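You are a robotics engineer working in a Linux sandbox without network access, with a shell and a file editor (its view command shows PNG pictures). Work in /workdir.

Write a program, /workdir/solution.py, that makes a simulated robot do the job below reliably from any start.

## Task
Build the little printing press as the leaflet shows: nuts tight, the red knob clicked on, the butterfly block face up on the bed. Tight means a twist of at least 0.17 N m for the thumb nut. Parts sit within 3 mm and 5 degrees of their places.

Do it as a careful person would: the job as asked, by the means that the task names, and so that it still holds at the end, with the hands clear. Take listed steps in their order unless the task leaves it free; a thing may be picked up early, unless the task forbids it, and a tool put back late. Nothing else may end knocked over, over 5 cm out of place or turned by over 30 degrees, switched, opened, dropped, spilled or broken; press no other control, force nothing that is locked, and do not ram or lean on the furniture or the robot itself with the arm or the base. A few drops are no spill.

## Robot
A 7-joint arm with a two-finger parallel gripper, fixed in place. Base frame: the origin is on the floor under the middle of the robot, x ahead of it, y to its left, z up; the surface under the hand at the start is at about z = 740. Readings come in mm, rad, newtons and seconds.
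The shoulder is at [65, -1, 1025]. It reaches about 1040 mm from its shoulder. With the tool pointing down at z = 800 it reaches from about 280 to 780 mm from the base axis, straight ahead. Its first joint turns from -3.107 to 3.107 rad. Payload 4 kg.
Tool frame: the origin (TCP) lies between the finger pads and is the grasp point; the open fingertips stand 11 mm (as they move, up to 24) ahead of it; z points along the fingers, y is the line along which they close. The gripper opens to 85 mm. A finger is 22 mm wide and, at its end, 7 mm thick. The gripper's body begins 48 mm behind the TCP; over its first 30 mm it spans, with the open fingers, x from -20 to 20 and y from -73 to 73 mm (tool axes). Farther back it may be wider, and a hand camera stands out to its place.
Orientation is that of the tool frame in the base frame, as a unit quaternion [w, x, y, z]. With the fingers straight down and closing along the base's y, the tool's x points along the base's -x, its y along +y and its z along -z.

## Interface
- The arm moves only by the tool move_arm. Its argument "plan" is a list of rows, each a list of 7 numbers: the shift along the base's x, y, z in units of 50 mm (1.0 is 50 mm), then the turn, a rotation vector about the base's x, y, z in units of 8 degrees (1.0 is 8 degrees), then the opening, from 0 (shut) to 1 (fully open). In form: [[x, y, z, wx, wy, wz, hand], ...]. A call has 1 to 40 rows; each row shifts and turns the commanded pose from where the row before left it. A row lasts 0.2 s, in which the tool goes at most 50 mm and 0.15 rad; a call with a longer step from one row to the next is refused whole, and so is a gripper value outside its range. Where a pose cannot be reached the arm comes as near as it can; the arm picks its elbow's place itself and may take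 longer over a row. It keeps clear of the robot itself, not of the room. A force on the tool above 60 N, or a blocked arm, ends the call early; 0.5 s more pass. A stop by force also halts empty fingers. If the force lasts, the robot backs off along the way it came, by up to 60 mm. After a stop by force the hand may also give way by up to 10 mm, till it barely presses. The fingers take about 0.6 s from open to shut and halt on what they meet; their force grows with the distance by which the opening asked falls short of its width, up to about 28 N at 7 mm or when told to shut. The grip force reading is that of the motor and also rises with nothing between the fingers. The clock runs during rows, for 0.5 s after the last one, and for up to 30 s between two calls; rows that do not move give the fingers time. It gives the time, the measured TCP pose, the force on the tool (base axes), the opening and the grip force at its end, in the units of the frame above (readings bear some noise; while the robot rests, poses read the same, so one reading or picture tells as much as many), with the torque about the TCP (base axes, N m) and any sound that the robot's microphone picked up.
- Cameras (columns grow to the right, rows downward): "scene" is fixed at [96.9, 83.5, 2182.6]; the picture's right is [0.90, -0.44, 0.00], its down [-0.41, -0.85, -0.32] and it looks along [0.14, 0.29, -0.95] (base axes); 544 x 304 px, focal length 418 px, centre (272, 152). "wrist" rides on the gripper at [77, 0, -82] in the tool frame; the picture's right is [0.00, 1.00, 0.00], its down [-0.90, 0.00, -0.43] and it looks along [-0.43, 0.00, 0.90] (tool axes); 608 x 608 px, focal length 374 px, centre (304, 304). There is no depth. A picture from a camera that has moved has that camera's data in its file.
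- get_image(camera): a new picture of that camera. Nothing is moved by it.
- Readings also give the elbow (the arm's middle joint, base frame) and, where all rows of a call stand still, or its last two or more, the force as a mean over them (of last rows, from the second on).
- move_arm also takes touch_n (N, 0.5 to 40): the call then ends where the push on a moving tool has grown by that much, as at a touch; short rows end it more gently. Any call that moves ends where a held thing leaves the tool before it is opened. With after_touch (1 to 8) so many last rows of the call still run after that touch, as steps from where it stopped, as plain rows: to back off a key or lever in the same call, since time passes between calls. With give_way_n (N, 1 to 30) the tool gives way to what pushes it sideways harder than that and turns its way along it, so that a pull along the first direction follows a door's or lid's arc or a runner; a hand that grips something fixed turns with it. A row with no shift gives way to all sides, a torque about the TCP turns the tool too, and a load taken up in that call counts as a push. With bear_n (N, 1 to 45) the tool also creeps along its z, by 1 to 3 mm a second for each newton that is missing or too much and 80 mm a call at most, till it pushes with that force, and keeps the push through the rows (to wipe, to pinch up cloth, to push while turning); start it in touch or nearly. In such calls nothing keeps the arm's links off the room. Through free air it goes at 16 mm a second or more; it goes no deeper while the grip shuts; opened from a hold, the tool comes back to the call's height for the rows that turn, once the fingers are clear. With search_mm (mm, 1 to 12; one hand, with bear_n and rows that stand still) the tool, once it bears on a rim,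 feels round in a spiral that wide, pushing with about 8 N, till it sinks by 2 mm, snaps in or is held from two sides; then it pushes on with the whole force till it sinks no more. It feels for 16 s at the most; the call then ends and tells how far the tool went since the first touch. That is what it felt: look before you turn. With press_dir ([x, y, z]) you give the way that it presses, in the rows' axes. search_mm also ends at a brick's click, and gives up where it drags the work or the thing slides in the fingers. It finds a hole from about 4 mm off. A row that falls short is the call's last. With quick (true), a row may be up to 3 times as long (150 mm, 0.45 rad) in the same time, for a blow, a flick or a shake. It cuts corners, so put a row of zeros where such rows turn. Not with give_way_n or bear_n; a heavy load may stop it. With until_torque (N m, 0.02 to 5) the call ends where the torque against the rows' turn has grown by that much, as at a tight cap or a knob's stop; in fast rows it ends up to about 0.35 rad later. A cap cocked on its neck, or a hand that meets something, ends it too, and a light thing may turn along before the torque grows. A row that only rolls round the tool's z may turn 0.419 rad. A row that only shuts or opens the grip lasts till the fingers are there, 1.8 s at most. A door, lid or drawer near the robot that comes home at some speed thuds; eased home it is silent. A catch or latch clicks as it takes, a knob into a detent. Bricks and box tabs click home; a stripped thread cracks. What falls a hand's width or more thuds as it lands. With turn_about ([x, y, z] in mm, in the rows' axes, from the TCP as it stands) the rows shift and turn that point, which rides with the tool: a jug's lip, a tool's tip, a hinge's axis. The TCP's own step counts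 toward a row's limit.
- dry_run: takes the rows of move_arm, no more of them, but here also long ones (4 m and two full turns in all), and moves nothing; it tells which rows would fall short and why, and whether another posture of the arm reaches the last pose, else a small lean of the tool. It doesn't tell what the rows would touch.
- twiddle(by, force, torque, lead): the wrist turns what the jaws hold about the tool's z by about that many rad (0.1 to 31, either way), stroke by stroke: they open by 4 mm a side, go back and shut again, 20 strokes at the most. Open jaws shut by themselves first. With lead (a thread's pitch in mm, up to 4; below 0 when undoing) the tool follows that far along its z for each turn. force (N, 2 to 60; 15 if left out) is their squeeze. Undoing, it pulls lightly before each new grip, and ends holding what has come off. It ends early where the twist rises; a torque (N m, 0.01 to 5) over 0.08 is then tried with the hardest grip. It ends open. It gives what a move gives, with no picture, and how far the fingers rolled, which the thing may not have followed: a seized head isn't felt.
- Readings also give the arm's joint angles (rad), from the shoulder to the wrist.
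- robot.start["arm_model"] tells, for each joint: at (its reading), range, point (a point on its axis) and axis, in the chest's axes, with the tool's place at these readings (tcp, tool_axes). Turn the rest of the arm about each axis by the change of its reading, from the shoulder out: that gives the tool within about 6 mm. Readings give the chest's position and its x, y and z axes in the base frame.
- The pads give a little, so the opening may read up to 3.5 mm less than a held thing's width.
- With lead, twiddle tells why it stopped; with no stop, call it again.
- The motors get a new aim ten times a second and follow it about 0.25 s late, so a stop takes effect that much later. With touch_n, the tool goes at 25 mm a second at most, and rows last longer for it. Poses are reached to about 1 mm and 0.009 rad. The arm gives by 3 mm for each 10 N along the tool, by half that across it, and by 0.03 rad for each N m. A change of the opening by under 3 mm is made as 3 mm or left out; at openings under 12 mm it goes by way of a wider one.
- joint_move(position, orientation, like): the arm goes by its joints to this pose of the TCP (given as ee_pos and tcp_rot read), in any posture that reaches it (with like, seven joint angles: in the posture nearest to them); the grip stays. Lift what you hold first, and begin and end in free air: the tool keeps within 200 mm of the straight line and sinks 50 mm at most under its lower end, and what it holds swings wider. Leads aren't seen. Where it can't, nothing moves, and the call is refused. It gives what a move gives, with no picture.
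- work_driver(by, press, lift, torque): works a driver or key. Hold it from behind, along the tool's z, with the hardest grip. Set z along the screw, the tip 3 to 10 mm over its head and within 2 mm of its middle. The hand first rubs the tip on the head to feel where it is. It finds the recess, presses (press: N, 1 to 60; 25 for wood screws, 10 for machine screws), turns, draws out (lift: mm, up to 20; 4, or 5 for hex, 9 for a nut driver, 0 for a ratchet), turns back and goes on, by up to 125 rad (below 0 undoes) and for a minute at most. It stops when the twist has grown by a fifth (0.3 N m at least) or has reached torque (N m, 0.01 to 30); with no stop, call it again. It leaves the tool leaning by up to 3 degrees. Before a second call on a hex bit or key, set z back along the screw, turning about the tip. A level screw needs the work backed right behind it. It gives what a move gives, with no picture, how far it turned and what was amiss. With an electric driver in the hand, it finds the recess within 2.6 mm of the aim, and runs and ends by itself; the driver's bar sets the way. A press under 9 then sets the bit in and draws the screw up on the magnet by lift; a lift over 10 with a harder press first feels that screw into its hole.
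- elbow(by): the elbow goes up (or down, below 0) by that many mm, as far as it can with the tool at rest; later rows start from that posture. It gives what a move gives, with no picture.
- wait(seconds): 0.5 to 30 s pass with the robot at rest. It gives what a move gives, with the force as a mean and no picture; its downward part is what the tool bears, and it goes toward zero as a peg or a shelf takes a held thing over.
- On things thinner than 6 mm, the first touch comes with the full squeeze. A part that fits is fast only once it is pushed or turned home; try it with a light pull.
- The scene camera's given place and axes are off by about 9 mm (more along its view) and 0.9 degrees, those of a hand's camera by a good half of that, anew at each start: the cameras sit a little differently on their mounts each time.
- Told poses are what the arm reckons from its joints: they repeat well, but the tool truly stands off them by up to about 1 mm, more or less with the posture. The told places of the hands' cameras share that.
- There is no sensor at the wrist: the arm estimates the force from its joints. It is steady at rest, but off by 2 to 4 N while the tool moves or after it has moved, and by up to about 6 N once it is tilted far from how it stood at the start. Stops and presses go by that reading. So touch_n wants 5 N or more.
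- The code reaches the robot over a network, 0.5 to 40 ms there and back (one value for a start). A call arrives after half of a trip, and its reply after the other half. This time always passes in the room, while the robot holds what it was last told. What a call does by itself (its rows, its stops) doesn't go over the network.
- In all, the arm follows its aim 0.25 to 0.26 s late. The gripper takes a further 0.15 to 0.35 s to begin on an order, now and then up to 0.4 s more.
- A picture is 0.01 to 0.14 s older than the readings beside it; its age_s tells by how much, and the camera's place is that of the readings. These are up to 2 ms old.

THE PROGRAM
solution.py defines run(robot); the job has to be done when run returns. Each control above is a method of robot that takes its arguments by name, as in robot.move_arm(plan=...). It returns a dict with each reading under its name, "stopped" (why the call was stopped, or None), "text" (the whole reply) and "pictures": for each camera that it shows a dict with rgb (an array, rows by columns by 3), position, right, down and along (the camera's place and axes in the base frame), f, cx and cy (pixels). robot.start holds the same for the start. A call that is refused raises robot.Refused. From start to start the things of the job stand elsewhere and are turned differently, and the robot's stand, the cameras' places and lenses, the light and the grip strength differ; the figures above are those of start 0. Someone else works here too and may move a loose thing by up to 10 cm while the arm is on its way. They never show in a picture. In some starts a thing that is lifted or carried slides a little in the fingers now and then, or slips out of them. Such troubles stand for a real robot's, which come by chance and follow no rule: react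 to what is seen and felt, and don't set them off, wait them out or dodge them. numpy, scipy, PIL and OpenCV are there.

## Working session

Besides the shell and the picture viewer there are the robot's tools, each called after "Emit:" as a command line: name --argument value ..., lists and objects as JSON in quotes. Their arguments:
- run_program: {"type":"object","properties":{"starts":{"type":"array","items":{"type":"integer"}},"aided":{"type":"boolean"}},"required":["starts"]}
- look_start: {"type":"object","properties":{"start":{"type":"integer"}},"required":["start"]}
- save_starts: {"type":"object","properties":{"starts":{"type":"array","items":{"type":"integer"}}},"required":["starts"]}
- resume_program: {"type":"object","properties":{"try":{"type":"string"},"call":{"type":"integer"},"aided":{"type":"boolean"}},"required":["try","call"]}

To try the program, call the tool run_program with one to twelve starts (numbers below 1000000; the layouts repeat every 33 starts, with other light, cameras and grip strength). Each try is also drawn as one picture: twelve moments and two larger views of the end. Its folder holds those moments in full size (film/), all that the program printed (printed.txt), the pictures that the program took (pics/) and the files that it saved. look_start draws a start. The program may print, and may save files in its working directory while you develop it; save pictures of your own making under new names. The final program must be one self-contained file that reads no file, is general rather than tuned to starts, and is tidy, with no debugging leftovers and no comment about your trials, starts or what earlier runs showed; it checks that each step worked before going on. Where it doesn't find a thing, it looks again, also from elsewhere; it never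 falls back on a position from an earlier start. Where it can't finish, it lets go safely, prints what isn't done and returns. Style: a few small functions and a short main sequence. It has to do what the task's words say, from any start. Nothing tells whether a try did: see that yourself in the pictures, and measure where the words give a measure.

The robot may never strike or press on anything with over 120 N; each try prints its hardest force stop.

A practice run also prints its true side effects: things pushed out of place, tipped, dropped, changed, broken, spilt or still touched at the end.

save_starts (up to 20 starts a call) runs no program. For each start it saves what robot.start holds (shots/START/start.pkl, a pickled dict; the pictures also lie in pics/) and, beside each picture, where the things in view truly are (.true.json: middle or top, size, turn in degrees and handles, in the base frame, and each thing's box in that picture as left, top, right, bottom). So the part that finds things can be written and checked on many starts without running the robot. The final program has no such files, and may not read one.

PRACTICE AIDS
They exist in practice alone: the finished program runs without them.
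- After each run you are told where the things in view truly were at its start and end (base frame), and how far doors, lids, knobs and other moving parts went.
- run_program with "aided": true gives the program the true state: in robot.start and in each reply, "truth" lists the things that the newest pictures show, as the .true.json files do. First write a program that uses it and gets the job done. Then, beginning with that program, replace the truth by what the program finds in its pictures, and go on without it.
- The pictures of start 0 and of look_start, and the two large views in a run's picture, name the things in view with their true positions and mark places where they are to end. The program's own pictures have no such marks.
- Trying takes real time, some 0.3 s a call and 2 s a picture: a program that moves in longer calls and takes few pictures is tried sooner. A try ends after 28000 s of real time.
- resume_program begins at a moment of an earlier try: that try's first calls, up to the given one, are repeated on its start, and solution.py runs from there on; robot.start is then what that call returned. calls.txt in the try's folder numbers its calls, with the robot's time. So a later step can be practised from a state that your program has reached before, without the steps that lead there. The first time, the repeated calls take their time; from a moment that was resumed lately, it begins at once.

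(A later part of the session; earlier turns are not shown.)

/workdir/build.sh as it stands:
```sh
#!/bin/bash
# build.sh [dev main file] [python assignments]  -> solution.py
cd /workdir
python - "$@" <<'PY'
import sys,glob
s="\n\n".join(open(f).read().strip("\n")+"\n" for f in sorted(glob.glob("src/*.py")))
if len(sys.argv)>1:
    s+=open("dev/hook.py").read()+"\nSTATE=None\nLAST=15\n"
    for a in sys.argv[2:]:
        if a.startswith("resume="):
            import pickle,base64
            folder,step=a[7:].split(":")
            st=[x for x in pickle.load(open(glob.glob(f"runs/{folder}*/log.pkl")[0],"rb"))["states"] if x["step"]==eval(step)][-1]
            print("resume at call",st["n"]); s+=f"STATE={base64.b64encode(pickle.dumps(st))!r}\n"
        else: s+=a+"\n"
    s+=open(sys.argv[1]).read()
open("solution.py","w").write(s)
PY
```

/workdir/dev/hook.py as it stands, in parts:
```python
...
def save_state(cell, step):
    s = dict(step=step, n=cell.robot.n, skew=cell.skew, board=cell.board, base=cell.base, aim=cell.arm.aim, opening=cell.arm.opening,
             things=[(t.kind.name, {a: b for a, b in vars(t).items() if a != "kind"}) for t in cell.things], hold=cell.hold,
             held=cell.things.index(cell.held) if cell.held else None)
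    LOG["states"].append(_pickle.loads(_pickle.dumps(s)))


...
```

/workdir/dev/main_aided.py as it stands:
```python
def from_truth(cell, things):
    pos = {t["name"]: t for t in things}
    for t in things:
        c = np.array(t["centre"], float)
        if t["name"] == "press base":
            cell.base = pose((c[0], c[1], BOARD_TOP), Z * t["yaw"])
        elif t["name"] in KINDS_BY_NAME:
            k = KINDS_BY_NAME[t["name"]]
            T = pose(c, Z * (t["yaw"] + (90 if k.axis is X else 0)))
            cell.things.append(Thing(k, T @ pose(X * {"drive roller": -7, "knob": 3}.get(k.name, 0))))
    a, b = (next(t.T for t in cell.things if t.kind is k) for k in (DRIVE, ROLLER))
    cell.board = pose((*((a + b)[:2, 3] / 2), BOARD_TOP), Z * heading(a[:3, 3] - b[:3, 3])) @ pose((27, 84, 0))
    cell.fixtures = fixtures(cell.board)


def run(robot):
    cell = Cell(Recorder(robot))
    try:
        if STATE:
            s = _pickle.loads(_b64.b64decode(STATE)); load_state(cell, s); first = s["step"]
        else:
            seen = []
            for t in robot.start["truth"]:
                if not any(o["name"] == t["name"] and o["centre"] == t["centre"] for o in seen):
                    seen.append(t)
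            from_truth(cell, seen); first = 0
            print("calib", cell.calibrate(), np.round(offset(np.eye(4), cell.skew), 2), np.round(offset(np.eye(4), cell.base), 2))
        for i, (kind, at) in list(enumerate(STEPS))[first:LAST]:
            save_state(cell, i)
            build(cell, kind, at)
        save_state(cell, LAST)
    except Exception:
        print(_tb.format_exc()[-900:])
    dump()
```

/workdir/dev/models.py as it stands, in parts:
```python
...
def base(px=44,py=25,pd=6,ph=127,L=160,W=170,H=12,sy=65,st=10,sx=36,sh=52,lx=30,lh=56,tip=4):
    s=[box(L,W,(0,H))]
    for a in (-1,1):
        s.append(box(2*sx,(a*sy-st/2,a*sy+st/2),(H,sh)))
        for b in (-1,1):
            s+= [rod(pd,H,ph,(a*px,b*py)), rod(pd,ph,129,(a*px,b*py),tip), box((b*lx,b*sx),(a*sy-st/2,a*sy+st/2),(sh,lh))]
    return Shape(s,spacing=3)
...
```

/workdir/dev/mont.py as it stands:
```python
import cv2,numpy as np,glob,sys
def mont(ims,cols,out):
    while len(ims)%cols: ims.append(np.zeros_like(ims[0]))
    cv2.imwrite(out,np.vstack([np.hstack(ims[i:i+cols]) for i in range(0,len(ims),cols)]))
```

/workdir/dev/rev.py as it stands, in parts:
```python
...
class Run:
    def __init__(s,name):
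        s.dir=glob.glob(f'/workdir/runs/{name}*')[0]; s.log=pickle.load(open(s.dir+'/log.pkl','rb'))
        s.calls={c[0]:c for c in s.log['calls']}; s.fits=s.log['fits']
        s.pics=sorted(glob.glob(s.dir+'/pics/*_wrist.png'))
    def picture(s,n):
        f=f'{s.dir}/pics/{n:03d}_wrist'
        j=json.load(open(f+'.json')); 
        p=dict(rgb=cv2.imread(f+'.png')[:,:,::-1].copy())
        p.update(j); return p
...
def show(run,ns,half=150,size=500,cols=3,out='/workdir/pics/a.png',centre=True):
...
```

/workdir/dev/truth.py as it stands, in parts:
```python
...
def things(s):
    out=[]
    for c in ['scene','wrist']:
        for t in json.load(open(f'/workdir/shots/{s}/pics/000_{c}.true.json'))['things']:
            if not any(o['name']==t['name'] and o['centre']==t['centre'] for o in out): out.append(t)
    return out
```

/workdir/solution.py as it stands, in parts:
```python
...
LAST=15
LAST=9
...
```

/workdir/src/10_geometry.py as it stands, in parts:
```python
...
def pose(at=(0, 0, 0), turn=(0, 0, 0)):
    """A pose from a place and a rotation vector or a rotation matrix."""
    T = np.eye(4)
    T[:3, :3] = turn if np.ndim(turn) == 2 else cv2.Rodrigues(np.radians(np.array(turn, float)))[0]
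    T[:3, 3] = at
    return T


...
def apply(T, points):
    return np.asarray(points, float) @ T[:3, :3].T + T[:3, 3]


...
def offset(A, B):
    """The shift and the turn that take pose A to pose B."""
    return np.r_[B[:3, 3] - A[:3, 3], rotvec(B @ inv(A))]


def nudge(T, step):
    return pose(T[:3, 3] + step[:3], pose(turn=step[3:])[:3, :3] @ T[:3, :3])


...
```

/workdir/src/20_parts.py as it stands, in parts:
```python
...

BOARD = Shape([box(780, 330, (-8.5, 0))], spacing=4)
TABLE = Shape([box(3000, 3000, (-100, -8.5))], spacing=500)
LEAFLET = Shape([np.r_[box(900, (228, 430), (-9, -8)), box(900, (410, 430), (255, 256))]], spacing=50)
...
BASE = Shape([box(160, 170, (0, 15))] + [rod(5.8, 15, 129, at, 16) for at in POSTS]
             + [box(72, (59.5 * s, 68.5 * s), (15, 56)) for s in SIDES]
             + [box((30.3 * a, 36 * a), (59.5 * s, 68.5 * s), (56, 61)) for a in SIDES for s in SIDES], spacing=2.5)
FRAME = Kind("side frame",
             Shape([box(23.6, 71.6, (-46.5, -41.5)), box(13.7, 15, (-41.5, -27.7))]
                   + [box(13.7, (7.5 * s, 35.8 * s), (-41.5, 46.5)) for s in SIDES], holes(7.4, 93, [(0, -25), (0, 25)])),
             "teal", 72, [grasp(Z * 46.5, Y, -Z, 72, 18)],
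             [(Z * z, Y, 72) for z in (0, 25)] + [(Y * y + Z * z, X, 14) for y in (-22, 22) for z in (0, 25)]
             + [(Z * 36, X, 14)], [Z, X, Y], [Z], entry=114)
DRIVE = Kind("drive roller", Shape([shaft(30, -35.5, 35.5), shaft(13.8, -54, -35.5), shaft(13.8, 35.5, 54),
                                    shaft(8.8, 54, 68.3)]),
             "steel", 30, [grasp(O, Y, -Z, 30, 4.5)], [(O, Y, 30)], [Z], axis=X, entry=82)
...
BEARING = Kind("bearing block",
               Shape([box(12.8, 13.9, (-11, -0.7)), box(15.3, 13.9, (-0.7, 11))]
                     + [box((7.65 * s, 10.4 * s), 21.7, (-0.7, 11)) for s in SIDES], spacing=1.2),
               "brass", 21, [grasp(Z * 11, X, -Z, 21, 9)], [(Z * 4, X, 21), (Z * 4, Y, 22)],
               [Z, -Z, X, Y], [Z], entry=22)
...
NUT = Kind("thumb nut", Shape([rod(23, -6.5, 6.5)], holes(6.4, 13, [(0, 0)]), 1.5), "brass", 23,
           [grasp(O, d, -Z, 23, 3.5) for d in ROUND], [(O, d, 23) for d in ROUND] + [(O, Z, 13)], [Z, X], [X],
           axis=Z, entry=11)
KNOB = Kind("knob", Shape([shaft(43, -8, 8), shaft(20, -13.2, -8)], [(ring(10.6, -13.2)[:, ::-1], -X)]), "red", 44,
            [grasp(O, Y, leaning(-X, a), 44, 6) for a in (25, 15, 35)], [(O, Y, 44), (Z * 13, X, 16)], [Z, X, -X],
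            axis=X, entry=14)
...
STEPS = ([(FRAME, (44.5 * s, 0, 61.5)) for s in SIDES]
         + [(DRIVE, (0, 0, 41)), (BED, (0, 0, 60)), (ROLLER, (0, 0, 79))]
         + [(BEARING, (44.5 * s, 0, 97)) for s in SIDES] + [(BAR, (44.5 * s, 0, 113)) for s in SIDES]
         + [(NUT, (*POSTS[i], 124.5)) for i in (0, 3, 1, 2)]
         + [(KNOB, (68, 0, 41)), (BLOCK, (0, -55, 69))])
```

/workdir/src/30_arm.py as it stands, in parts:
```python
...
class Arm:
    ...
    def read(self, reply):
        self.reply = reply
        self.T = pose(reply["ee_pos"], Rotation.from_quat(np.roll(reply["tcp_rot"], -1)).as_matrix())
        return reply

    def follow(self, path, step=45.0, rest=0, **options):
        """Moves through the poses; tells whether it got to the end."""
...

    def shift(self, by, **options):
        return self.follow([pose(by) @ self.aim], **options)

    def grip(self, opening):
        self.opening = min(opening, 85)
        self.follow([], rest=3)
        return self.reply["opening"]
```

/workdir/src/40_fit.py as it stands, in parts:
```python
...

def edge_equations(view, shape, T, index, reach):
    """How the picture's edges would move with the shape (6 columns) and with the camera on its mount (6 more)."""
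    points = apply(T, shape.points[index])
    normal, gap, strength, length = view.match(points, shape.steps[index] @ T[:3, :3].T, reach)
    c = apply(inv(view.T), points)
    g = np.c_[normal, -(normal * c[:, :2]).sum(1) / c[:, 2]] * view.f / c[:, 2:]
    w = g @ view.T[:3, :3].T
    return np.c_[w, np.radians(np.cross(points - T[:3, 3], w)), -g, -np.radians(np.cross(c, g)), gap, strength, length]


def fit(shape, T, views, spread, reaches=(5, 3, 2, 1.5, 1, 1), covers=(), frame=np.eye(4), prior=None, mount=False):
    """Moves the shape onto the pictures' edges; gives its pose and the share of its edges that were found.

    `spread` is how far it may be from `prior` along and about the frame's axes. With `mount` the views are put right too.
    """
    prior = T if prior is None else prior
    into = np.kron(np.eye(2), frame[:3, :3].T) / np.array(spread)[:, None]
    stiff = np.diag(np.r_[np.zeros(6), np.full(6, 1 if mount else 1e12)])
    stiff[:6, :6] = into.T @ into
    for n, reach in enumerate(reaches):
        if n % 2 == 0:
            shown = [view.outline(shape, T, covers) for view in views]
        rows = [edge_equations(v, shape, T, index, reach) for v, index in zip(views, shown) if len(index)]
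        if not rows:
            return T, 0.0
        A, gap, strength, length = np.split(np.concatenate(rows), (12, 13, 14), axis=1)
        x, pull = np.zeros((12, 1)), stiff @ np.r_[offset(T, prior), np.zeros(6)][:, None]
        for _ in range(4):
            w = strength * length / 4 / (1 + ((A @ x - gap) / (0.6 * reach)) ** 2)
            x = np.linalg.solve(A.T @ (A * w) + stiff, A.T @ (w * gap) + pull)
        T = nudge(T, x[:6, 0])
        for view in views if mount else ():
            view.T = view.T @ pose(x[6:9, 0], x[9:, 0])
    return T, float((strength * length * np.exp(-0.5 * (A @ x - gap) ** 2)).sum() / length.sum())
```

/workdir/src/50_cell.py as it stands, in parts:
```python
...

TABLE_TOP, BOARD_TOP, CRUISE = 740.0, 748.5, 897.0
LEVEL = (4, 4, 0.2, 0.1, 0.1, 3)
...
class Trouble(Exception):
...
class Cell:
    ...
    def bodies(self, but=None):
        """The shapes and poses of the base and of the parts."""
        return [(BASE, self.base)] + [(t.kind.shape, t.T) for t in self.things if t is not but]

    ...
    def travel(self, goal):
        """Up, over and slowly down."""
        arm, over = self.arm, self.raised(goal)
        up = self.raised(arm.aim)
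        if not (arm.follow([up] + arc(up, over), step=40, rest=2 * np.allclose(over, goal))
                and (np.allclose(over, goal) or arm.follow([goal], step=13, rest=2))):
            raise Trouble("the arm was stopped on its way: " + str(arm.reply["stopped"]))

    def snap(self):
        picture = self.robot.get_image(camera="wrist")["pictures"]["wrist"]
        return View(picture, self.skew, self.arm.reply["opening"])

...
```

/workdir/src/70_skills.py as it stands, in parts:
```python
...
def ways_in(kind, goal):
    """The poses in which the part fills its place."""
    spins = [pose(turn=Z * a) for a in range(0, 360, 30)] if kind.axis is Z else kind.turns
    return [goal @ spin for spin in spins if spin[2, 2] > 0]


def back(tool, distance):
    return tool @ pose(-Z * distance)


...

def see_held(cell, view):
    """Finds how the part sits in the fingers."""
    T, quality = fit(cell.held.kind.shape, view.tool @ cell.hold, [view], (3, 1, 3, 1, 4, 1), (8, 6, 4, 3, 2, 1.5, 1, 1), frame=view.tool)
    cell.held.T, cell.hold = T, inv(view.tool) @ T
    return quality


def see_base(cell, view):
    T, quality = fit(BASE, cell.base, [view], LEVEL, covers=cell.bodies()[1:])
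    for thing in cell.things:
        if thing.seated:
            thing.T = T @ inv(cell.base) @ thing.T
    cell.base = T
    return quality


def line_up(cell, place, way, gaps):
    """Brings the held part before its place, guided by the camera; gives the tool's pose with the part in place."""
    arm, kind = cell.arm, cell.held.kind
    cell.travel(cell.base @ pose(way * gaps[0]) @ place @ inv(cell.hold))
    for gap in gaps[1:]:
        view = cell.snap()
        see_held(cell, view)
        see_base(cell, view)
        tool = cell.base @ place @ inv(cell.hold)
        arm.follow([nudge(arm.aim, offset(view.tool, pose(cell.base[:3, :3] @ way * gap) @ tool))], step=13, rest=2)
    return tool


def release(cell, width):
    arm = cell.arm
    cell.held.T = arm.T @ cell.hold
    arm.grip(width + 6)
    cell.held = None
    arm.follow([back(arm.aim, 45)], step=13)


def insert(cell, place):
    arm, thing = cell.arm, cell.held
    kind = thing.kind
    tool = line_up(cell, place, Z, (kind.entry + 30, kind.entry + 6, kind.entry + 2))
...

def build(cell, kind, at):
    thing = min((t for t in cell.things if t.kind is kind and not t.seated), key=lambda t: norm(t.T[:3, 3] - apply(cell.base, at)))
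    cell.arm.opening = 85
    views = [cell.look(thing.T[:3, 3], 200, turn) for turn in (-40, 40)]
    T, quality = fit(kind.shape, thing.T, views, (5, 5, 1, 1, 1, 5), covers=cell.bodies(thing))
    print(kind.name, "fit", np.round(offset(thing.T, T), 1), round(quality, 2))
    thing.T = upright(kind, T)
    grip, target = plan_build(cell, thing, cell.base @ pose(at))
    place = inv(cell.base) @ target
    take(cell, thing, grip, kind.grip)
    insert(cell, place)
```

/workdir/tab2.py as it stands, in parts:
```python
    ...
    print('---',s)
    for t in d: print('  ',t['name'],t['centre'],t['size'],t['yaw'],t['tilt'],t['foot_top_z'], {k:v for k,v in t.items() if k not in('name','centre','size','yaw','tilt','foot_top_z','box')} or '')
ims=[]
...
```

View /workdir/runs/013_start4/film.png

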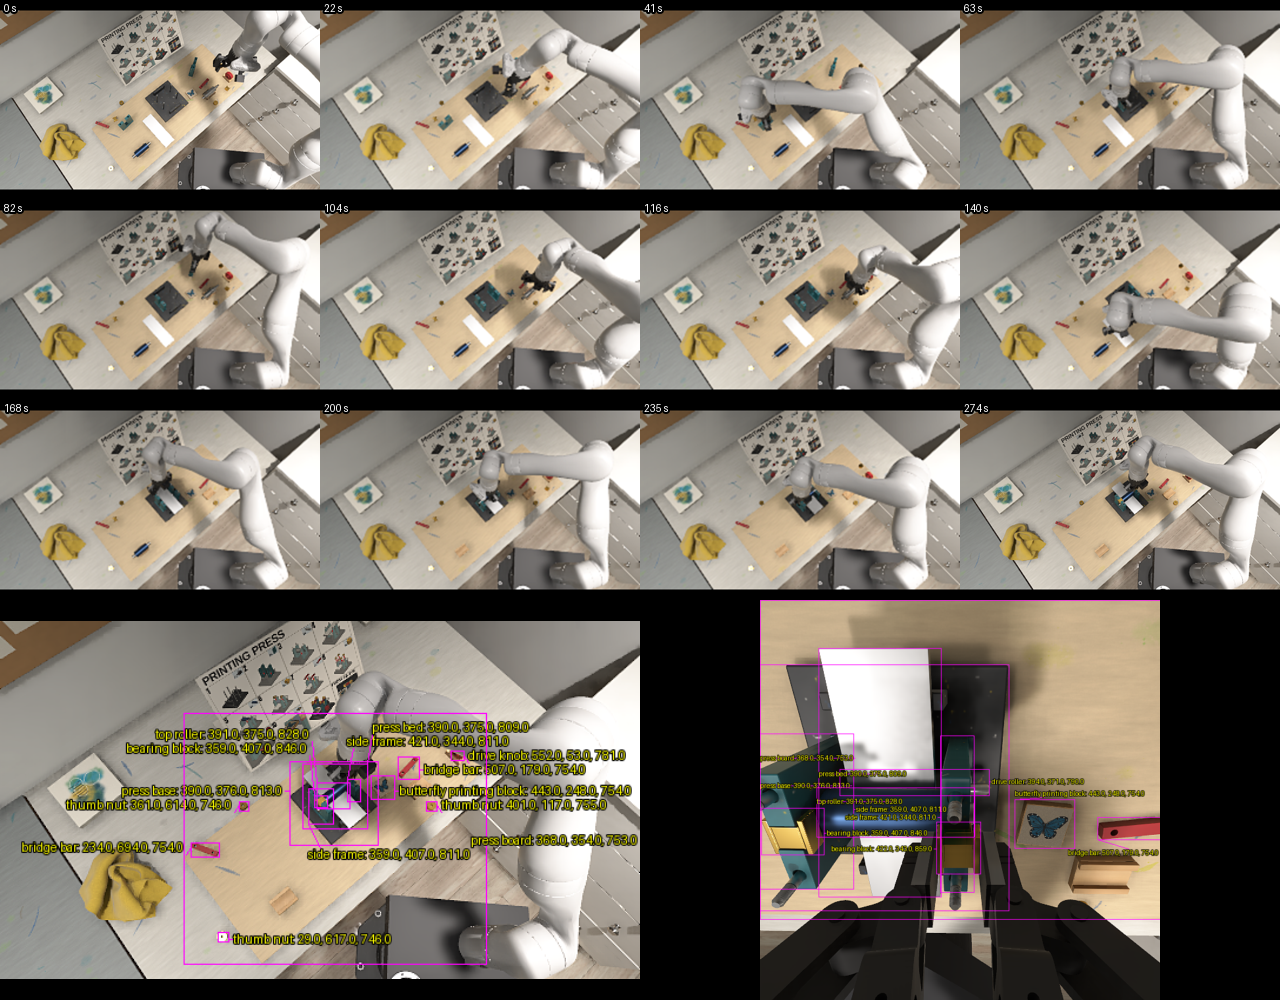

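```bash
cd /workdir && python - <<'EOF'
p='dev/rev.py'; s=open(p).read()
s=s.replace("""        s.pics=sorted(glob.glob(s.dir+'/pics/*_wrist.png'))
""","""        pics=sorted(glob.glob(s.dir+'/pics/*_wrist.png'),key=lambda f:int(f.split('/')[-1].split('_')[0]))
        ns=[c[0] for c in s.log['calls'] if c[1]=='get_image' and c[2]['camera']=='wrist']
        s.ns=ns; s.pics=dict(zip(ns[::-1],pics[::-1])); s.pics[0]=pics[0]
""").replace("f=f'{s.dir}/pics/{n:03d}_wrist'","f=s.pics[n][:-4]")
open(p,'w').write(s)
EOF
cat runs/013_start4/pics/004_wrist.json; cat > dev/t3.py <<'EOF'
exec(open('/workdir/dev/rev.py').read())
r=Run('013')
cmd=None
def P(rep): return pose(rep["ee_pos"], Rotation.from_quat(np.roll(rep["tcp_rot"], -1)).as_matrix())
st=pickle.load(open('shots/4/start.pkl','rb')); cmd=P(st)
for n,name,k,rep in r.log['calls']:
    if name!='move_arm': 
        if 100<n<175: print(n,name)
        continue
    for row in k['plan']: cmd=nudge(cmd,row[:6]*np.array([50,50,50,8,8,8.]))
    if 100<n or n<0: print(n,len(k['plan']),(k['plan'][:,:3].sum(0)*50),{a:b for a,b in k.items() if a!='plan'},'err',offset(cmd,P(rep)),(rep['stopped'] or '')[:20],rep['contact_force'],rep['opening'])
    if rep['stopped'] or 'bear_n' in k: cmd=P(rep)
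print(r.calls[174][3]['text'])
EOF
OMP_NUM_THREADS=1 python dev/t3.py | cut -c1-200
```

```text
{"position": [388.3, 298.9, 1056.2], "right": [-0.9998, 0.0213, -0.003], "down": [0.0179, 0.9024, 0.4305], "along": [0.0119, 0.4303, -0.9026], "f": 373.7, "cx": 304.0, "cy": 304.0, "age_s": 0.025}101 3 [ 0.1  -0.49 -4.38] {} err [ 0.97 -0.12 -1.87 -0.07 -0.07 -0.26]  [-0.4, -0.1, -2.4] 58.0
102 1 [ 0.    0.   -8.51] {'touch_n': 8} err [ 0.87  0.28  0.15 -0.25 -0.27 -0.39]  [-0.3, -0.8, 1.1] 58.0
103 3 [0. 0. 0.] {} err [ 0.77  0.18  0.35 -0.12  0.04 -0.26]  [0.5, -0.7, 0.2] 64.4
104 4 [ 4.98  3.88 44.55] {} err [ 0.48  0.4  -2.51 -0.07 -0.07 -0.26]  [0.6, -0.4, -0.4] 64.4
105 get_image
106 11 [-318.73   51.04   37.76] {} err [ 0.31 -0.44 -2.97 -0.02 -0.42 -0.51]  [0.3, -1.1, -0.3] 85.3
107 4 [  0.11   0.1  -24.35] {} err [ 0.9  -0.04 -3.11 -0.12 -0.31 -0.45]  [-0.2, 0.4, 0.6] 85.3
108 get_image
109 13 [23.8  -3.27 24.67] {} err [ 1.    0.53 -3.18  0.17 -0.02 -0.3 ]  [0.1, 0.5, 0.4] 85.3
110 4 [ -0.08  -0.16 -24.38] {} err [ 1.38  0.29 -2.8   0.17 -0.02 -0.43]  [-0.5, -0.9, 0.5] 85.3
111 get_image
112 3 [-9.91 15.37 36.08] {} err [ 1.29  0.12 -2.98 -0.11  0.02 -0.37]  [0.4, -1.1, 0.6] 44.3
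113 9 [ -0.09  -0.   -80.38] {} err [ 0.88  0.43 -3.1  -0.07 -0.02 -0.36]  [-0.2, -0.3, 0.4] 44.3
114 get_image
115 3 [  0.04  -0.15 -20.  ] {} err [ 1.14  0.18 -3.3  -0.18  0.01 -0.25]  [0.5, -0.4, 0.2] 44.3
116 1 [ -0.15   0.1  -24.9 ] {'touch_n': 8} err [ 1.29 -0.02 -3.   -0.24  0.02 -0.21]  [0.9, -1.1, 0.3] 44.3
117 3 [0. 0. 0.] {} err [ 1.39 -0.02 -2.9  -0.09  0.08 -0.21]  [0.7, -1.0, 0.6] 29.9
118 3 [ 0.  0. 25.] {} err [ 1.99 -0.32 -2.7  -0.13 -0.03 -0.21]  [1.1, -0.6, -5.4] 29.9
119 12 [ 263.13 -104.21  112.59] {} err [ 0.86  0.09 -3.6  -0.03  0.33 -0.36]  [-0.6, 0.4, -3.8] 29.9
120 3 [  0.1   -0.01 -10.08] {} err [ 1.65  0.39 -2.62 -0.12  0.21 -0.37]  [0.2, 0.6, -4.0] 29.9
121 get_image
122 4 [  1.34   0.63 -25.04] {} err [ 1.12 -0.24 -2.58 -0.01 -0.16 -0.24]  [-0.4, -0.4, -4.0] 29.9
123 get_image
124 3 [ 0.7   0.8  -4.29] {} err [ 1.01 -0.04 -3.29  0.02  0.   -0.46]  [0.2, 0.2, -3.7] 29.9
125 2 [  0.     0.   -46.31] {'touch_n': 8} err [ 1.31  0.16 -0.38  0.22  0.17 -0.35]  [0.2, -1.8, 1.1] 29.9
126 3 [0. 0. 0.] {} err [ 1.31  0.06 -0.38  0.26  0.28 -0.35]  [0.7, -0.5, 0.0] 36.4
127 4 [-0.12  0.39 45.  ] {} err [ 1.34 -0.24 -2.98 -0.19  0.09 -0.35]  [0.2, -0.1, -0.6] 36.4
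128 get_image
129 20 [-139.41  245.13   17.04] {} err [ 1.14 -0.26 -3.22 -0.08  0.13 -0.22]  [0.4, -0.7, 0.4] 85.3
130 5 [  0.02   0.06 -38.45] {} err [ 1.52 -0.02 -2.87 -0.11  0.15 -0.08]  [0.9, -0.9, 0.0] 85.3
131 get_image
132 13 [22.8  -7.54 38.47] {} err [ 1.52 -0.38 -3.64 -0.13  0.17 -0.31]  [-0.5, -0.1, -1.2] 85.3
133 5 [ -0.06   0.08 -38.35] {} err [ 1.58 -0.36 -2.98 -0.2   0.11 -0.48]  [0.3, -0.4, 0.5] 85.3
134 get_image
135 3 [-7.61 17.44 51.29] {} err [ 2.2   0.   -2.57  0.19  0.07 -0.62]  [0.4, -0.4, -0.6] 35.6
136 9 [ -0.2   -0.05 -88.49] {} err [ 1.89 -0.34 -3.08  0.17  0.13 -0.69]  [-0.3, 0.0, 1.1] 35.6
137 get_image
138 3 [ -0.13  -0.3  -19.99] {} err [ 1.43 -0.34 -2.79 -0.09  0.09 -0.52]  [-0.6, 0.2, 0.3] 35.6
139 1 [  0.08  -0.1  -25.05] {'touch_n': 8} err [ 1.75  0.06 -2.64 -0.05  0.19 -0.38]  [-0.1, -0.2, 0.4] 35.6
140 3 [0. 0. 0.] {} err [ 1.85  0.06 -2.34 -0.01  0.03 -0.54]  [0.3, -0.1, 1.1] 21.2
141 3 [ 0.  0. 25.] {} err [ 1.65 -0.24 -2.34 -0.01  0.03 -0.54]  [0.9, 1.5, -0.9] 21.2
142 13 [  92.54 -222.52  122.88] {} err [ 1.5  -1.02 -3.02  0.04 -0.18 -0.48]  [0.1, 0.1, -0.4] 21.2
143 3 [  0.03   0.19 -10.03] {} err [ 1.08 -0.21 -2.89 -0.   -0.12 -0.37]  [-0.3, 0.0, 0.6] 21.2
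144 get_image
145 4 [ -0.54   0.2  -24.33] {} err [ 1.62 -0.41 -2.75  0.27  0.05 -0.32]  [-0.5, -1.4, -0.2] 21.2
146 get_image
147 3 [-0.1   0.52 -1.54] {} err [ 1.71  0.37 -2.41 -0.07 -0.   -0.34]  [-0.7, -1.0, -0.4] 21.2
148 1 [  0.     0.   -25.41] {'touch_n': 8} err [ 1.81  0.27 19.4  -0.07 -0.   -0.49] stopped in row 1: th [-1.0, -1.7, 0.8] 21.2
149 3 [0. 0. 0.] {'bear_n': 10, 'search_mm': 3} err [ -0.9   -1.9  -22.6    0.13  -0.32   0.04] stopped in row 3: it [0.0, -0.5, 0.6] 21.2
150 1 [0.   0.   0.79] {'touch_n': 8} err [ 0.    0.   -0.79  0.    0.   -0.  ]  [0.0, 0.0, -0.3] 21.2
151 3 [0. 0. 0.] {} err [ 0.    0.   -0.79  0.    0.   -0.  ]  [0.0, -0.2, -0.4] 26.6
152 4 [-1.14 -0.77 44.98] {} err [ 0.04 -0.03 -0.46  0.15 -0.06  0.  ]  [0.4, 0.2, 0.4] 26.6
153 get_image
154 13 [ 112.71 -338.7   -11.41] {} err [ 0.44 -0.34 -0.96  0.21 -0.1  -0.16]  [-0.9, -0.5, 0.0] 85.3
155 5 [ -0.11   0.08 -38.3 ] {} err [ 0.04 -0.62 -1.15  0.19  0.02 -0.09]  [1.0, -0.5, 0.2] 85.3
156 get_image
157 13 [  3.22 -23.74  38.72] {} err [-0.28 -0.38 -1.47 -0.05  0.03  0.21]  [-1.0, -0.1, 0.1] 85.3
158 5 [  0.09   0.04 -38.28] {} err [-0.07 -0.12 -1.79 -0.08  0.02  0.02]  [0.1, -0.6, -0.1] 85.3
159 get_image
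160 15 [13.62 12.23 51.81] {} err [-0.59 -0.55 -1.7   0.01 -0.22  0.24]  [0.6, 0.7, 0.5] 34.9
161 9 [  0.14   0.08 -88.53] {} err [-0.54 -0.73 -2.08  0.   -0.27  0.45]  [0.6, -0.5, 0.2] 34.9
162 get_image
163 3 [ -0.34   0.46 -19.82] {} err [-0.4  -1.29 -1.26 -0.06  0.17  0.1 ]  [1.2, 0.6, 0.1] 34.9
164 1 [ -0.25   0.62 -25.03] {'touch_n': 8} err [-0.25 -1.11 -2.13 -0.09  0.24  0.08]  [1.2, -0.1, 0.2] 34.9
165 3 [0. 0. 0.] {} err [ 0.15 -1.11 -1.13 -0.09  0.24  0.08]  [1.2, 0.0, 0.2] 20.9
166 3 [ 0.  0. 25.] {} err [-0.55 -1.11 -1.63 -0.09  0.24  0.08]  [0.4, -1.3, -1.7] 20.9
167 14 [-64.24 287.7  122.85] {} err [-0.31 -0.71 -1.38 -0.14  0.01 -0.09]  [0.8, 0.2, 0.6] 20.9
168 3 [ -0.01  -0.01 -10.48] {} err [-0.7  -0.79 -1.4  -0.02 -0.05  0.22]  [1.0, -0.3, -0.5] 20.9
169 get_image
170 4 [  2.01   2.19 -21.3 ] {} err [-0.31 -1.28 -1.1   0.01  0.08  0.03]  [0.2, -0.2, 0.2] 20.9
171 get_image
172 3 [ 0.3   0.83 -3.91] {} err [-0.42 -0.41 -0.79  0.32 -0.04  0.3 ]  [0.3, 0.1, -0.6] 20.9
173 1 [  0.     0.   -25.39] {'touch_n': 8} err [-0.32 -0.71 20.89  0.27  0.06  0.3 ] stopped in row 1: th [0.4, -0.4, 0.3] 20.9
174 3 [0. 0. 0.] {'bear_n': 10, 'search_mm': 3} err [ -0.8   -3.7  -10.    -0.11   0.57   0.  ] stopped in row 3: it [0.8, -0.6, 0.4] 20.9
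175 1 [  0.     0.   -11.69] {'touch_n': 8} err [ 0.    0.2  11.69 -0.   -0.    0.  ] stopped in row 1: th [0.4, -0.6, 0.6] 20.9
time_s: 273.0
ee_pos: [422.5, 343.1, 886.4]
tcp_rot: [-0.005, 0.923, 0.384, -0.009]
contact_force: [0.8, -0.6, 0.4]
mean force: [-0.15, -0.86, 6.04]
moment: [-0.02, 0.21, 0.13]
opening: 20.9
grasp_force: 39.7
joint angles: [0.487, 0.656, -0.426, 1.534, 0.279, 1.026, -0.195]
elbow: [288.0, 114.0, 1360.0]
joints allow a turn about the tool's z of: [4.014, -3.84]
the tool went since the first touch: [-1.0, -3.9, -9.9]
chest position: [-0.1, -0.0, 1024.9]
chest axes: [[1.0, 0.0, 0.0], [0.0, 1.0, 0.0], [0.0, 0.0, 1.0]]
stopped in row 3: it sank and bears again, or is held from two sides; the commanded pose is now the measured one
```

```bash
cd /workdir && cat > dev/t3.py <<'EOF'
exec(open('/workdir/dev/rev.py').read())
r=Run('013')
for f in r.fits:
    if f[0] in('see_held','see_base'): print(f[0],f[1],f[5][0][0],offset(f[2],f[3]),round(f[4],2), offset(np.eye(4),f[3]) if f[1]=='base' else '')
show(r,[144,146,153,162,169,171],half=130,size=520)
EOF
OMP_NUM_THREADS=1 python dev/t3.py | cut -c1-200
```

```text
see_held side frame 30 [ 0.17  0.1  -0.42  0.09  0.22 -0.11] 0.77 
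see_base base 30 [ 0.05 -0.89 -0.11  0.    0.04  0.03] 0.79 [389.5  374.41 748.76  -0.06   0.05 -45.34]
see_held side frame 32 [ 0.    0.01  0.03 -0.01 -0.02  0.04] 0.75 
see_base base 32 [ 0.14 -0.14 -0.12  0.02  0.01  0.04] 0.8 [389.65 374.28 748.64  -0.05   0.07 -45.3 ]
see_base base 37 [ 0.08  0.35  0.06 -0.1  -0.04 -0.01] 0.77 [389.72 374.63 748.7   -0.12  -0.01 -45.31]
see_held side frame 52 [-0.18 -0.2  -0.61 -0.1  -0.19 -0.19] 0.78 
see_base base 52 [-0.59  1.52 -0.04  0.04 -0.04 -0.02] 0.79 [389.13 376.16 748.65  -0.06  -0.03 -45.33]
see_held side frame 54 [-0.02  0.02 -0.    0.02  0.02  0.02] 0.77 
see_base base 54 [ 0.35  0.26 -0.01  0.02 -0.07 -0.04] 0.8 [389.48 376.42 748.64  -0.02  -0.09 -45.37]
see_base base 59 [-0.36 -0.39  0.19 -0.05 -0.02 -0.  ] 0.75 [389.12 376.03 748.83  -0.06  -0.13 -45.37]
see_held drive roller 75 [-0.2  -0.16  0.79 -0.18 -0.17 -0.12] 0.75 
see_base base 75 [ 0.51 -0.82 -0.18  0.08  0.05  0.01] 0.84 [389.63 375.21 748.65  -0.    -0.06 -45.37]
see_held drive roller 77 [ 0.3  -0.31 -0.18  0.72  0.61  0.03] 0.67 
see_base base 77 [-0.06  0.34  0.29  0.07  0.    0.  ] 0.82 [389.57 375.55 748.94   0.06  -0.03 -45.36]
see_base base 82 [-0.29 -0.06  0.08 -0.06  0.05  0.03] 0.78 [389.28 375.49 749.02  -0.02   0.   -45.33]
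see_held bed 98 [ 0.29  0.09  0.43 -0.2  -0.49 -0.34] 0.85 
see_base base 98 [ 0.02  0.07 -0.22  0.09  0.08 -0.12] 0.65 [389.31 375.56 748.8    0.03   0.11 -45.46]
see_held bed 100 [ 0.02  0.    0.02 -0.06 -0.06  0.01] 0.86 
see_base base 100 [-0.03 -0.06  0.03  0.09 -0.03 -0.02] 0.61 [389.27 375.5  748.83   0.12   0.12 -45.48]
see_base base 105 [-1.13 -1.19 -0.15  0.11 -0.04  0.11] 0.69 [388.14 374.31 748.68   0.24   0.12 -45.37]
see_held top roller 121 [-0.73  1.07  1.11  0.49  0.52 -0.11] 0.76 
see_base base 121 [ 1.35  0.89  0.19 -0.16  0.08  0.01] 0.81 [389.5  375.2  748.86   0.06   0.13 -45.36]
see_held top roller 123 [-0.01 -0.01  0.   -0.03  0.02  0.05] 0.76 
see_base base 123 [-0.05 -0.07  0.07 -0.08  0.08 -0.03] 0.82 [389.45 375.13 748.93  -0.05   0.17 -45.39]
see_base base 128 [ 0.05 -0.11 -0.06 -0.07  0.01 -0.01] 0.81 [389.5  375.02 748.87  -0.12   0.15 -45.4 ]
see_held bearing block 144 [ 0.75  0.42  0.01  1.22 -1.46 -0.12] 0.73 
see_base base 144 [-0.29  0.08  0.06  0.05 -0.15 -0.03] 0.84 [389.21 375.1  748.93  -0.02   0.03 -45.43]
see_held bearing block 146 [-1.76 -1.59 -2.21 -2.38  2.56 -0.58] 0.74 
see_base base 146 [ 0.05 -0.01 -0.17  0.02 -0.02  0.02] 0.83 [389.27 375.09 748.76   0.01   0.02 -45.42]
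see_base base 153 [ 0.01 -0.09 -0.19  0.01  0.    0.01] 0.83 [389.28 375.   748.57   0.02   0.03 -45.4 ]
see_held bearing block 169 [-1.37 -1.63 -2.62 -0.47  0.08 -0.32] 0.76 
see_base base 169 [0.26 0.7  0.07 0.11 0.07 0.06] 0.83 [389.53 375.7  748.64   0.09   0.14 -45.34]
see_held bearing block 171 [-0.27 -0.2  -0.41  0.41 -0.65 -0.04] 0.73 
see_base base 171 [ 0.12 -0.17  0.09  0.04  0.02 -0.02] 0.81 [389.65 375.53 748.72   0.12   0.18 -45.37]
```

View /workdir/pics/a.png

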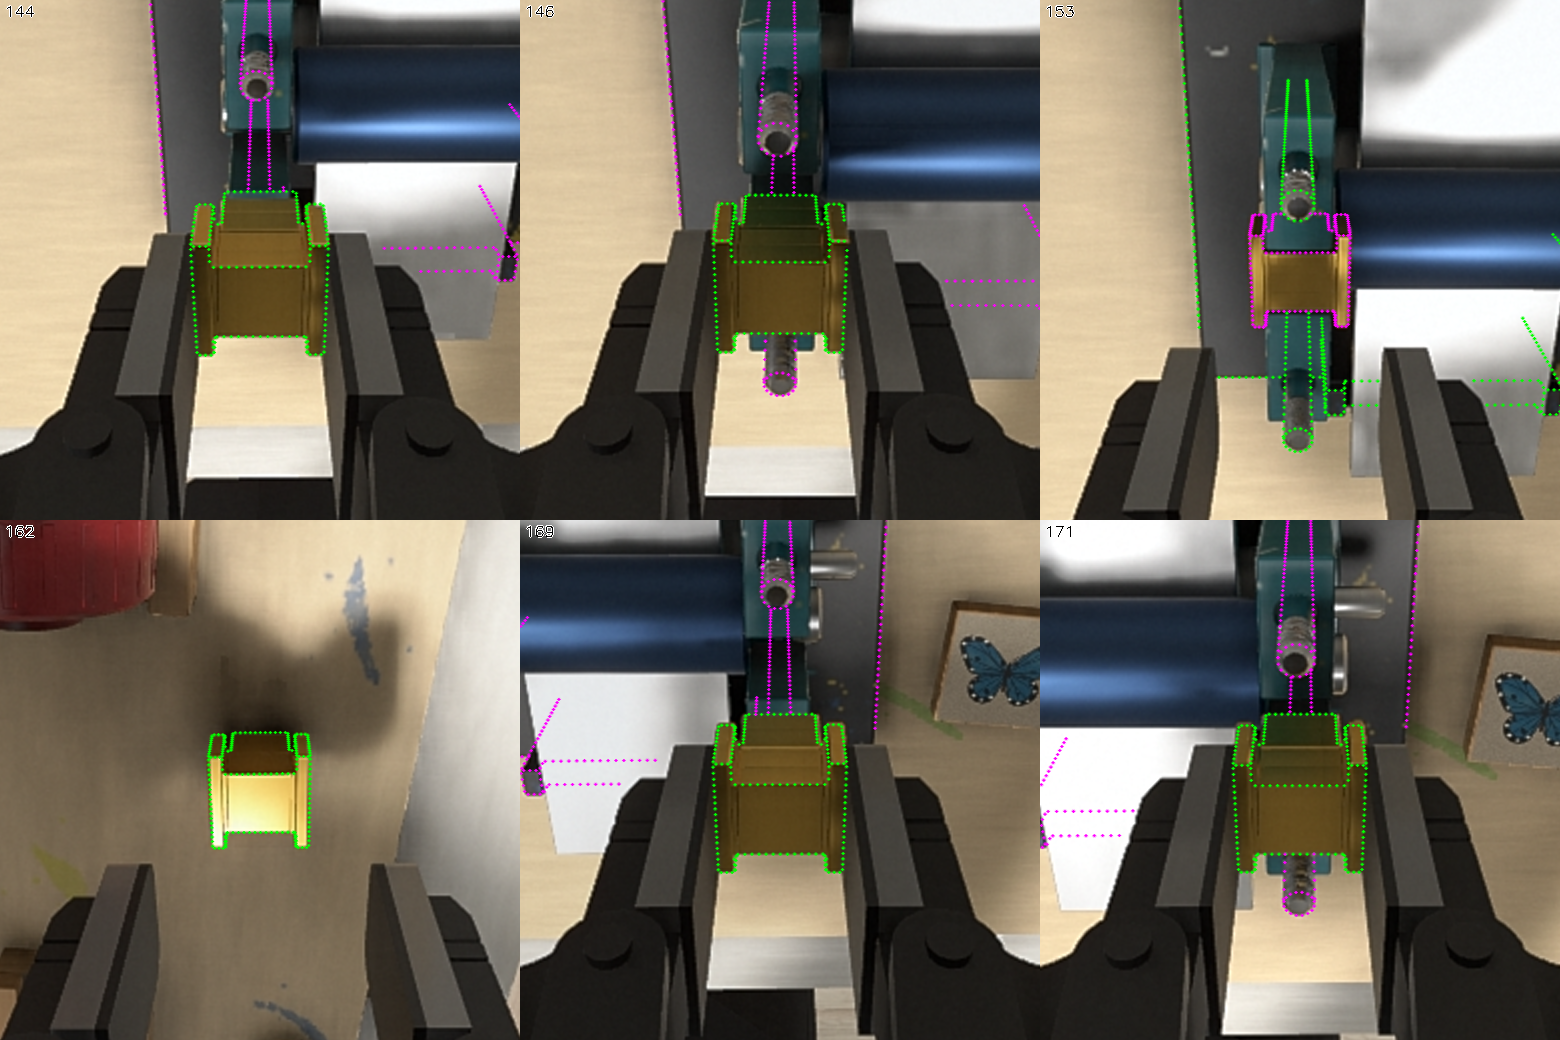

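```bash
cd /workdir && python - <<'EOF'
import sys;sys.path.insert(0,'dev')
from truth import *
print({s:[t['foot_top_z'] for t in things(s) if t['name']=='press base'] for s in list(range(35))+[66]})
p='/workdir/src/30_arm.py'; s=open(p).read()
s=s.replace('''    def shift(self''','''    def settle(self, goal):
        """Works the tool onto the goal against the friction of the joints."""
        self.follow([goal], step=10, rest=1)
        for _ in range(5):
            miss = offset(self.T, goal)
            print("   miss", np.round(miss, 2))
            if norm(miss[:2]) < 0.25 and norm(miss[3:]) < 0.4:
                break
            self.follow([nudge(self.aim, 0.6 * miss)], rest=1)

    def shift(self''')
open(p,'w').write(s)
p='/workdir/src/50_cell.py'; s=open(p).read()
s=s.replace("740.0, 748.5, 897.0","740.0, 749.0, 897.0")
open(p,'w').write(s)
p='/workdir/src/20_parts.py'; s=open(p).read()
s=s.replace("(-8.5, 0)","(-9, 0)").replace("(-100, -8.5)","(-100, -9)")
open(p,'w').write(s)
p='/workdir/src/40_fit.py'; s=open(p).read()
s=s.replace("def edge_equations(view, shape, T, index, reach):","def edge_equations(view, shape, T, index, reach, focus):")
s=s.replace("""    c = apply(inv(view.T), points)
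    g = np.c_""","""    if focus is not None:
        length *= 0.03 + 1 / (1 + (norm(points - focus, axis=1) / 35) ** 4)
    c = apply(inv(view.T), points)
    g = np.c_""")
s=s.replace("prior=None, mount=False):","prior=None, focus=None,\n        mount=False):")
s=s.replace("edge_equations(v, shape, T, index, reach)","edge_equations(v, shape, T, index, reach, focus)")
open(p,'w').write(s)
p='/workdir/src/70_skills.py'; s=open(p).read()
a=s.index("def see_held"); b=s.index("def build")
s=s[:a]+'''def see_held(cell, view):
    """Finds how the part sits in the fingers; its depth there is mostly taken on trust."""
    T, quality = fit(cell.held.kind.shape, view.tool @ cell.hold, [view], (2, 0.3, 0.05, 0.2, 0.6, 0.2), (8, 6, 4, 3, 2, 1.5, 1, 1),
                     frame=view.tool)
    cell.held.T, cell.hold = T, inv(view.tool) @ T
    return quality


def see_base(cell, view, site):
    T, quality = fit(BASE, cell.base, [view], (4, 4, 0.02, 0.01, 0.01, 0.5), covers=cell.bodies()[1:], focus=apply(cell.base, site))
    for thing in cell.things:
        if thing.seated:
            thing.T = T @ inv(cell.base) @ thing.T
    cell.base = T
    return quality


def sight(cell, place, way):
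    """From a picture of the held part and the press: the tool's pose with the part in its place."""
    view, kind = cell.snap(), cell.held.kind
    see_held(cell, view)
    see_base(cell, view, place[:3, 3] + way * (kind.entry + kind.shape.low[2]))
    goal = cell.base @ place
    if kind in (BEARING, KNOB):
        guide = min((t for t in cell.things if t.seated and t.kind is (FRAME if kind is BEARING else DRIVE)), key=lambda t: norm(t.T[:3, 3] - goal[:3, 3]))
        nominal = cell.base @ guide.place
        guide.T, quality = fit(guide.kind.shape, nominal, [view], (1, 1, 0.02, 0.02, 0.02, 1), covers=cell.bodies(guide), focus=goal[:3, 3])
        print("   guide", np.round(offset(guide.place, inv(cell.base) @ guide.T), 2), round(quality, 2))
        goal = guide.T @ inv(nominal) @ goal
    return goal @ inv(cell.hold)


def release(cell, width):
    arm = cell.arm
    cell.held.T = arm.T @ cell.hold
    arm.grip(width + 6)
    cell.held = None
    arm.follow([back(arm.aim, 45)], step=13, rest=1)


def insert(cell, place):
    arm, thing = cell.arm, cell.held
    kind = thing.kind
    cell.travel(pose(Z * (kind.entry + 14)) @ cell.base @ place @ inv(cell.hold))
    tool, left = sight(cell, place, Z), kind.entry
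    for attempt in range(6):
        arm.settle(pose(Z * (left + 2)) @ tool)
        arm.shift(Z * (tool[2, 3] - 1 - arm.T[2, 3]), touch_n=7)
        left = arm.T[2, 3] - tool[2, 3]
        print(kind.name, "left", np.round(offset(tool, arm.T), 1), bool(arm.reply["stopped"]), arm.reply["contact_force"])
        if left < 2.5 or kind is NUT:
            break
        tool = sight(cell, place, Z)
    else:
        raise Trouble("stuck")
    thing.seated, thing.place = True, place
    if kind is NUT:
        return
    release(cell, kind.grip)
    view = cell.snap()
    see_base(cell, view, place[:3, 3])
    thing.T, quality = fit(kind.shape, cell.base @ place, [view], (2, 2, 0.5, 1, 1, 2), covers=cell.bodies(thing))
    print("  seen", np.round(offset(place, inv(cell.base) @ thing.T), 1), round(quality, 2))


'''+s[b:]
open(p,'w').write(s)
p='/workdir/dev/main_aided.py'; s=open(p).read()
s=s.replace("first = s[\"step\"]","first = s[\"step\"]\n            cell.base[2, 3] = 749\n            for t in cell.things:\n                if t.seated and not hasattr(t, 'place'):\n                    at = min((a for k, a in STEPS if k is t.kind), key=lambda a: norm(apply(cell.base, a) - t.T[:3, 3]))\n                    t.place = min(ways_in(t.kind, pose(at)), key=lambda P: norm(offset(cell.base @ P, t.T)[3:]))")
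open(p,'w').write(s)
EOF
./build.sh dev/main_aided.py LAST=10 resume=013:5
```

```text
{0: [[749.0, 878.0]], 1: [[749.0, 878.0]], 2: [[749.0, 878.0]], 3: [[749.0, 878.0]], 4: [[749.0, 878.0]], 5: [[749.0, 878.0]], 6: [[749.0, 878.0]], 7: [[749.0, 878.0]], 8: [[749.0, 878.0]], 9: [[749.0, 878.0]], 10: [[749.0, 878.0]], 11: [[749.0, 878.0]], 12: [[749.0, 878.0]], 13: [[749.0, 878.0]], 14: [[749.0, 878.0]], 15: [[749.0, 878.0]], 16: [[749.0, 878.0]], 17: [[749.0, 878.0]], 18: [[749.0, 878.0]], 19: [[749.0, 878.0]], 20: [[749.0, 878.0]], 21: [[749.0, 878.0]], 22: [[749.0, 878.0]], 23: [[749.0, 878.0]], 24: [[749.0, 878.0]], 25: [[749.0, 878.0]], 26: [[749.0, 878.0]], 27: [[749.0, 878.0]], 28: [[749.0, 878.0]], 29: [[749.0, 878.0]], 30: [[749.0, 878.0]], 31: [[749.0, 878.0]], 32: [[749.0, 878.0]], 33: [[749.0, 878.0]], 34: [[749.0, 878.0]], 66: [[749.0, 878.0]]}
resume at call 128
```

```bash
cd /workdir && python - <<'EOF'
p='/workdir/dev/main_aided.py'; s=open(p).read()
s=s.replace("        save_state(cell, LAST)\n","        save_state(cell, LAST)\n        experiment(cell)\n")
open(p,'w').write(s)
EOF
cat > dev/exp.py <<'EOF'


def brief(r):
    return [l for l in r["text"].split("\\n") if not l.startswith(("joint", "elbow", "chest", "tcp_rot"))]


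def experiment(cell):
    arm = cell.arm
    for by in (6.28, 12):
        r = arm.read(cell.robot.twiddle(by=by, lead=1, torque=0.22))
        print(brief(r))
        cell.snap()
EOF
sed -i 's/\\\\n/\\n/' dev/exp.py; cat dev/main_aided.py dev/exp.py > dev/m.py; ./build.sh dev/m.py LAST=10 resume=013:5
```

```text
resume at call 128
```

Emit:
resume_program --try "013_start4" --call 128 --aided true

```text
start 4: the program ran to its end; ended at 357 s after 102 calls; force stops 0; side effects: none; picture: runs/014_start4/film.png
truly, at the start (base frame, mm): press base middle [390.0, 375.0, 813.0], turned -45.0 degrees; side frame middle [248.0, 569.0, 795.0], turned -129.0 degrees; bearing block middle [267.0, 630.0, 760.0], turned -150.0 degrees; bridge bar middle [234.0, 694.0, 754.0], turned -15.0 degrees; side frame middle [580.0, 247.0, 795.0], turned 77.0 degrees; bearing block middle [485.0, 57.0, 760.0], turned 51.0 degrees; bridge bar middle [507.0, 179.0, 754.0], turned -128.0 degrees; drive roller middle [454.0, 149.0, 774.0], turned -135.0 degrees; top roller middle [125.0, 478.0, 774.0], turned -135.0 degrees; press bed middle [231.0, 407.0, 753.0], turned -43.0 degrees; butterfly printing block middle [443.0, 247.0, 754.0], turned -51.0 degrees; thumb nut middle [29.0, 617.0, 746.0], turned -3.0 degrees; thumb nut middle [361.0, 614.0, 746.0], turned -128.0 degrees; thumb nut middle [621.0, 88.0, 755.0], turned 105.0 degrees; thumb nut middle [401.0, 117.0, 755.0], turned -175.0 degrees; drive knob middle [552.0, 53.0, 781.0], turned -135.0 degrees
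truly, at the end (base frame, mm): press base middle [390.0, 375.0, 813.0], turned -45.0 degrees; side frame middle [358.0, 407.0, 811.0], turned -45.0 degrees; side frame middle [421.0, 344.0, 811.0], turned -45.0 degrees; bridge bar middle [358.0, 407.0, 863.0], turned -45.0 degrees; drive roller middle [394.0, 371.0, 790.0], turned -135.0 degrees; top roller middle [390.0, 375.0, 828.0], turned -135.0 degrees; press bed middle [390.0, 375.0, 809.0], turned -45.0 degrees; thumb nut middle [29.0, 617.0, 746.0], turned -3.0 degrees; thumb nut middle [361.0, 614.0, 746.0], turned -128.0 degrees; thumb nut middle [621.0, 88.0, 755.0], turned 105.0 degrees; drive knob middle [552.0, 53.0, 781.0], turned -135.0 degrees; press board middle [368.0, 354.0, 753.0], turned -45.0 degrees; press leaflet middle [669.0, 516.0, 873.0], turned -48.0 degrees; yellow brush cloth middle [130.0, 876.0, 761.0], its own corners [[133.0, 760.0, 744.0], [147.0, 865.0, 741.0], [103.0, 970.0, 741.0], [61.0, 789.0, 741.0]], 23% lying open
bearing block fit [-0.5 -0.6  0.2 -0.4 -0.1 -0.7] 0.73
   guide [ 0.1  -1.18 -0.   -0.   -0.    0.3 ] 0.76
   miss [ 0.04  0.03  0.51 -0.15 -0.02 -0.1 ]
bearing block left [ 0.3  0.6 -0.1  0.2 -0.1 -0. ] False [-1.1, -0.8, 1.6]
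  seen [ 0.3 -0.8  0.2  0.6  0.3 -0.2] 0.85
bearing block fit [ 0.1 -0.7  0.2  0.7  0.6 -0.6] 0.77
   guide [-0.26 -1.44 -0.    0.    0.   -0.04] 0.77
   miss [-0.11  0.06  0.87 -0.    0.2  -0.19]
bearing block left [-0.4  0.5  0.3  0.  -0.2  0.2] False [0.2, 0.5, 2.1]
  seen [-0.5 -1.3 -0.1  0.4 -0.1 -0.3] 0.83
bridge bar fit [ 0.  -0.2  0.4  0.4 -0.1 -0.3] 0.8
   miss [ 0.   -0.13  0.19 -0.02  0.17  0.01]
bridge bar left [ 0.1  0.7  2.4  0.  -0.2 -0. ] True [0.1, -0.6, 0.7]
  seen [-0.2 -0.6  0.5  0.5 -0.  -0.2] 0.83
bridge bar fit [-0.1 -0.8  0.6 -0.1 -0.1 -0.5] 0.79
   miss [-0.4  -0.45  0.19 -0.29 -0.1   0.33]
   miss [ 0.4  -0.05 -0.11  0.17 -0.03 -0.14]
   miss [ 0.4  -0.05 -0.01  0.17 -0.03 -0.14]
   miss [-0.1  -0.15 -0.21 -0.34  0.01  0.33]
   miss [ 0.    0.15  0.29  0.28  0.01 -0.14]
bridge bar left [-0.   0.   9.2 -0.3 -0.   0.1] True [-0.4, -0.5, 0.7]
   miss [-0.09  0.27  1.   -0.22 -0.06 -0.31]
   miss [-0.19 -0.03  0.3  -0.11 -0.01  0.3 ]
bridge bar left [ 0.1  0.   9.2  0.1  0.  -0.3] True [-0.4, -0.6, -0.3]
   miss [-0.03 -0.32 -0.01  0.23  0.16 -0.14]
   miss [-0.03 -0.22 -0.11  0.23  0.16 -0.14]
bridge bar left [-0.1 -0.1  1.   0.4 -0.1  0.2] False [-1.5, -0.6, 3.3]
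  seen [ 0.4 -0.4  0.5  0.9 -0.1  0. ] 0.81
thumb nut fit [-0.4 -0.6  1.5 -0.1  0.   0.1] 0.86
Traceback (most recent call last):
  File "solution.py", line 766, in run
    build(cell, kind, at)
    ~~~~~^^^^^^^^^^^^^^^^
  File "solution.py", line 649, in build
    grip, target = plan_build(cell, thing, cell.base @ pose(at))
    ^^^^^^^^^^^^
TypeError: cannot unpack non-iterable NoneType object
```

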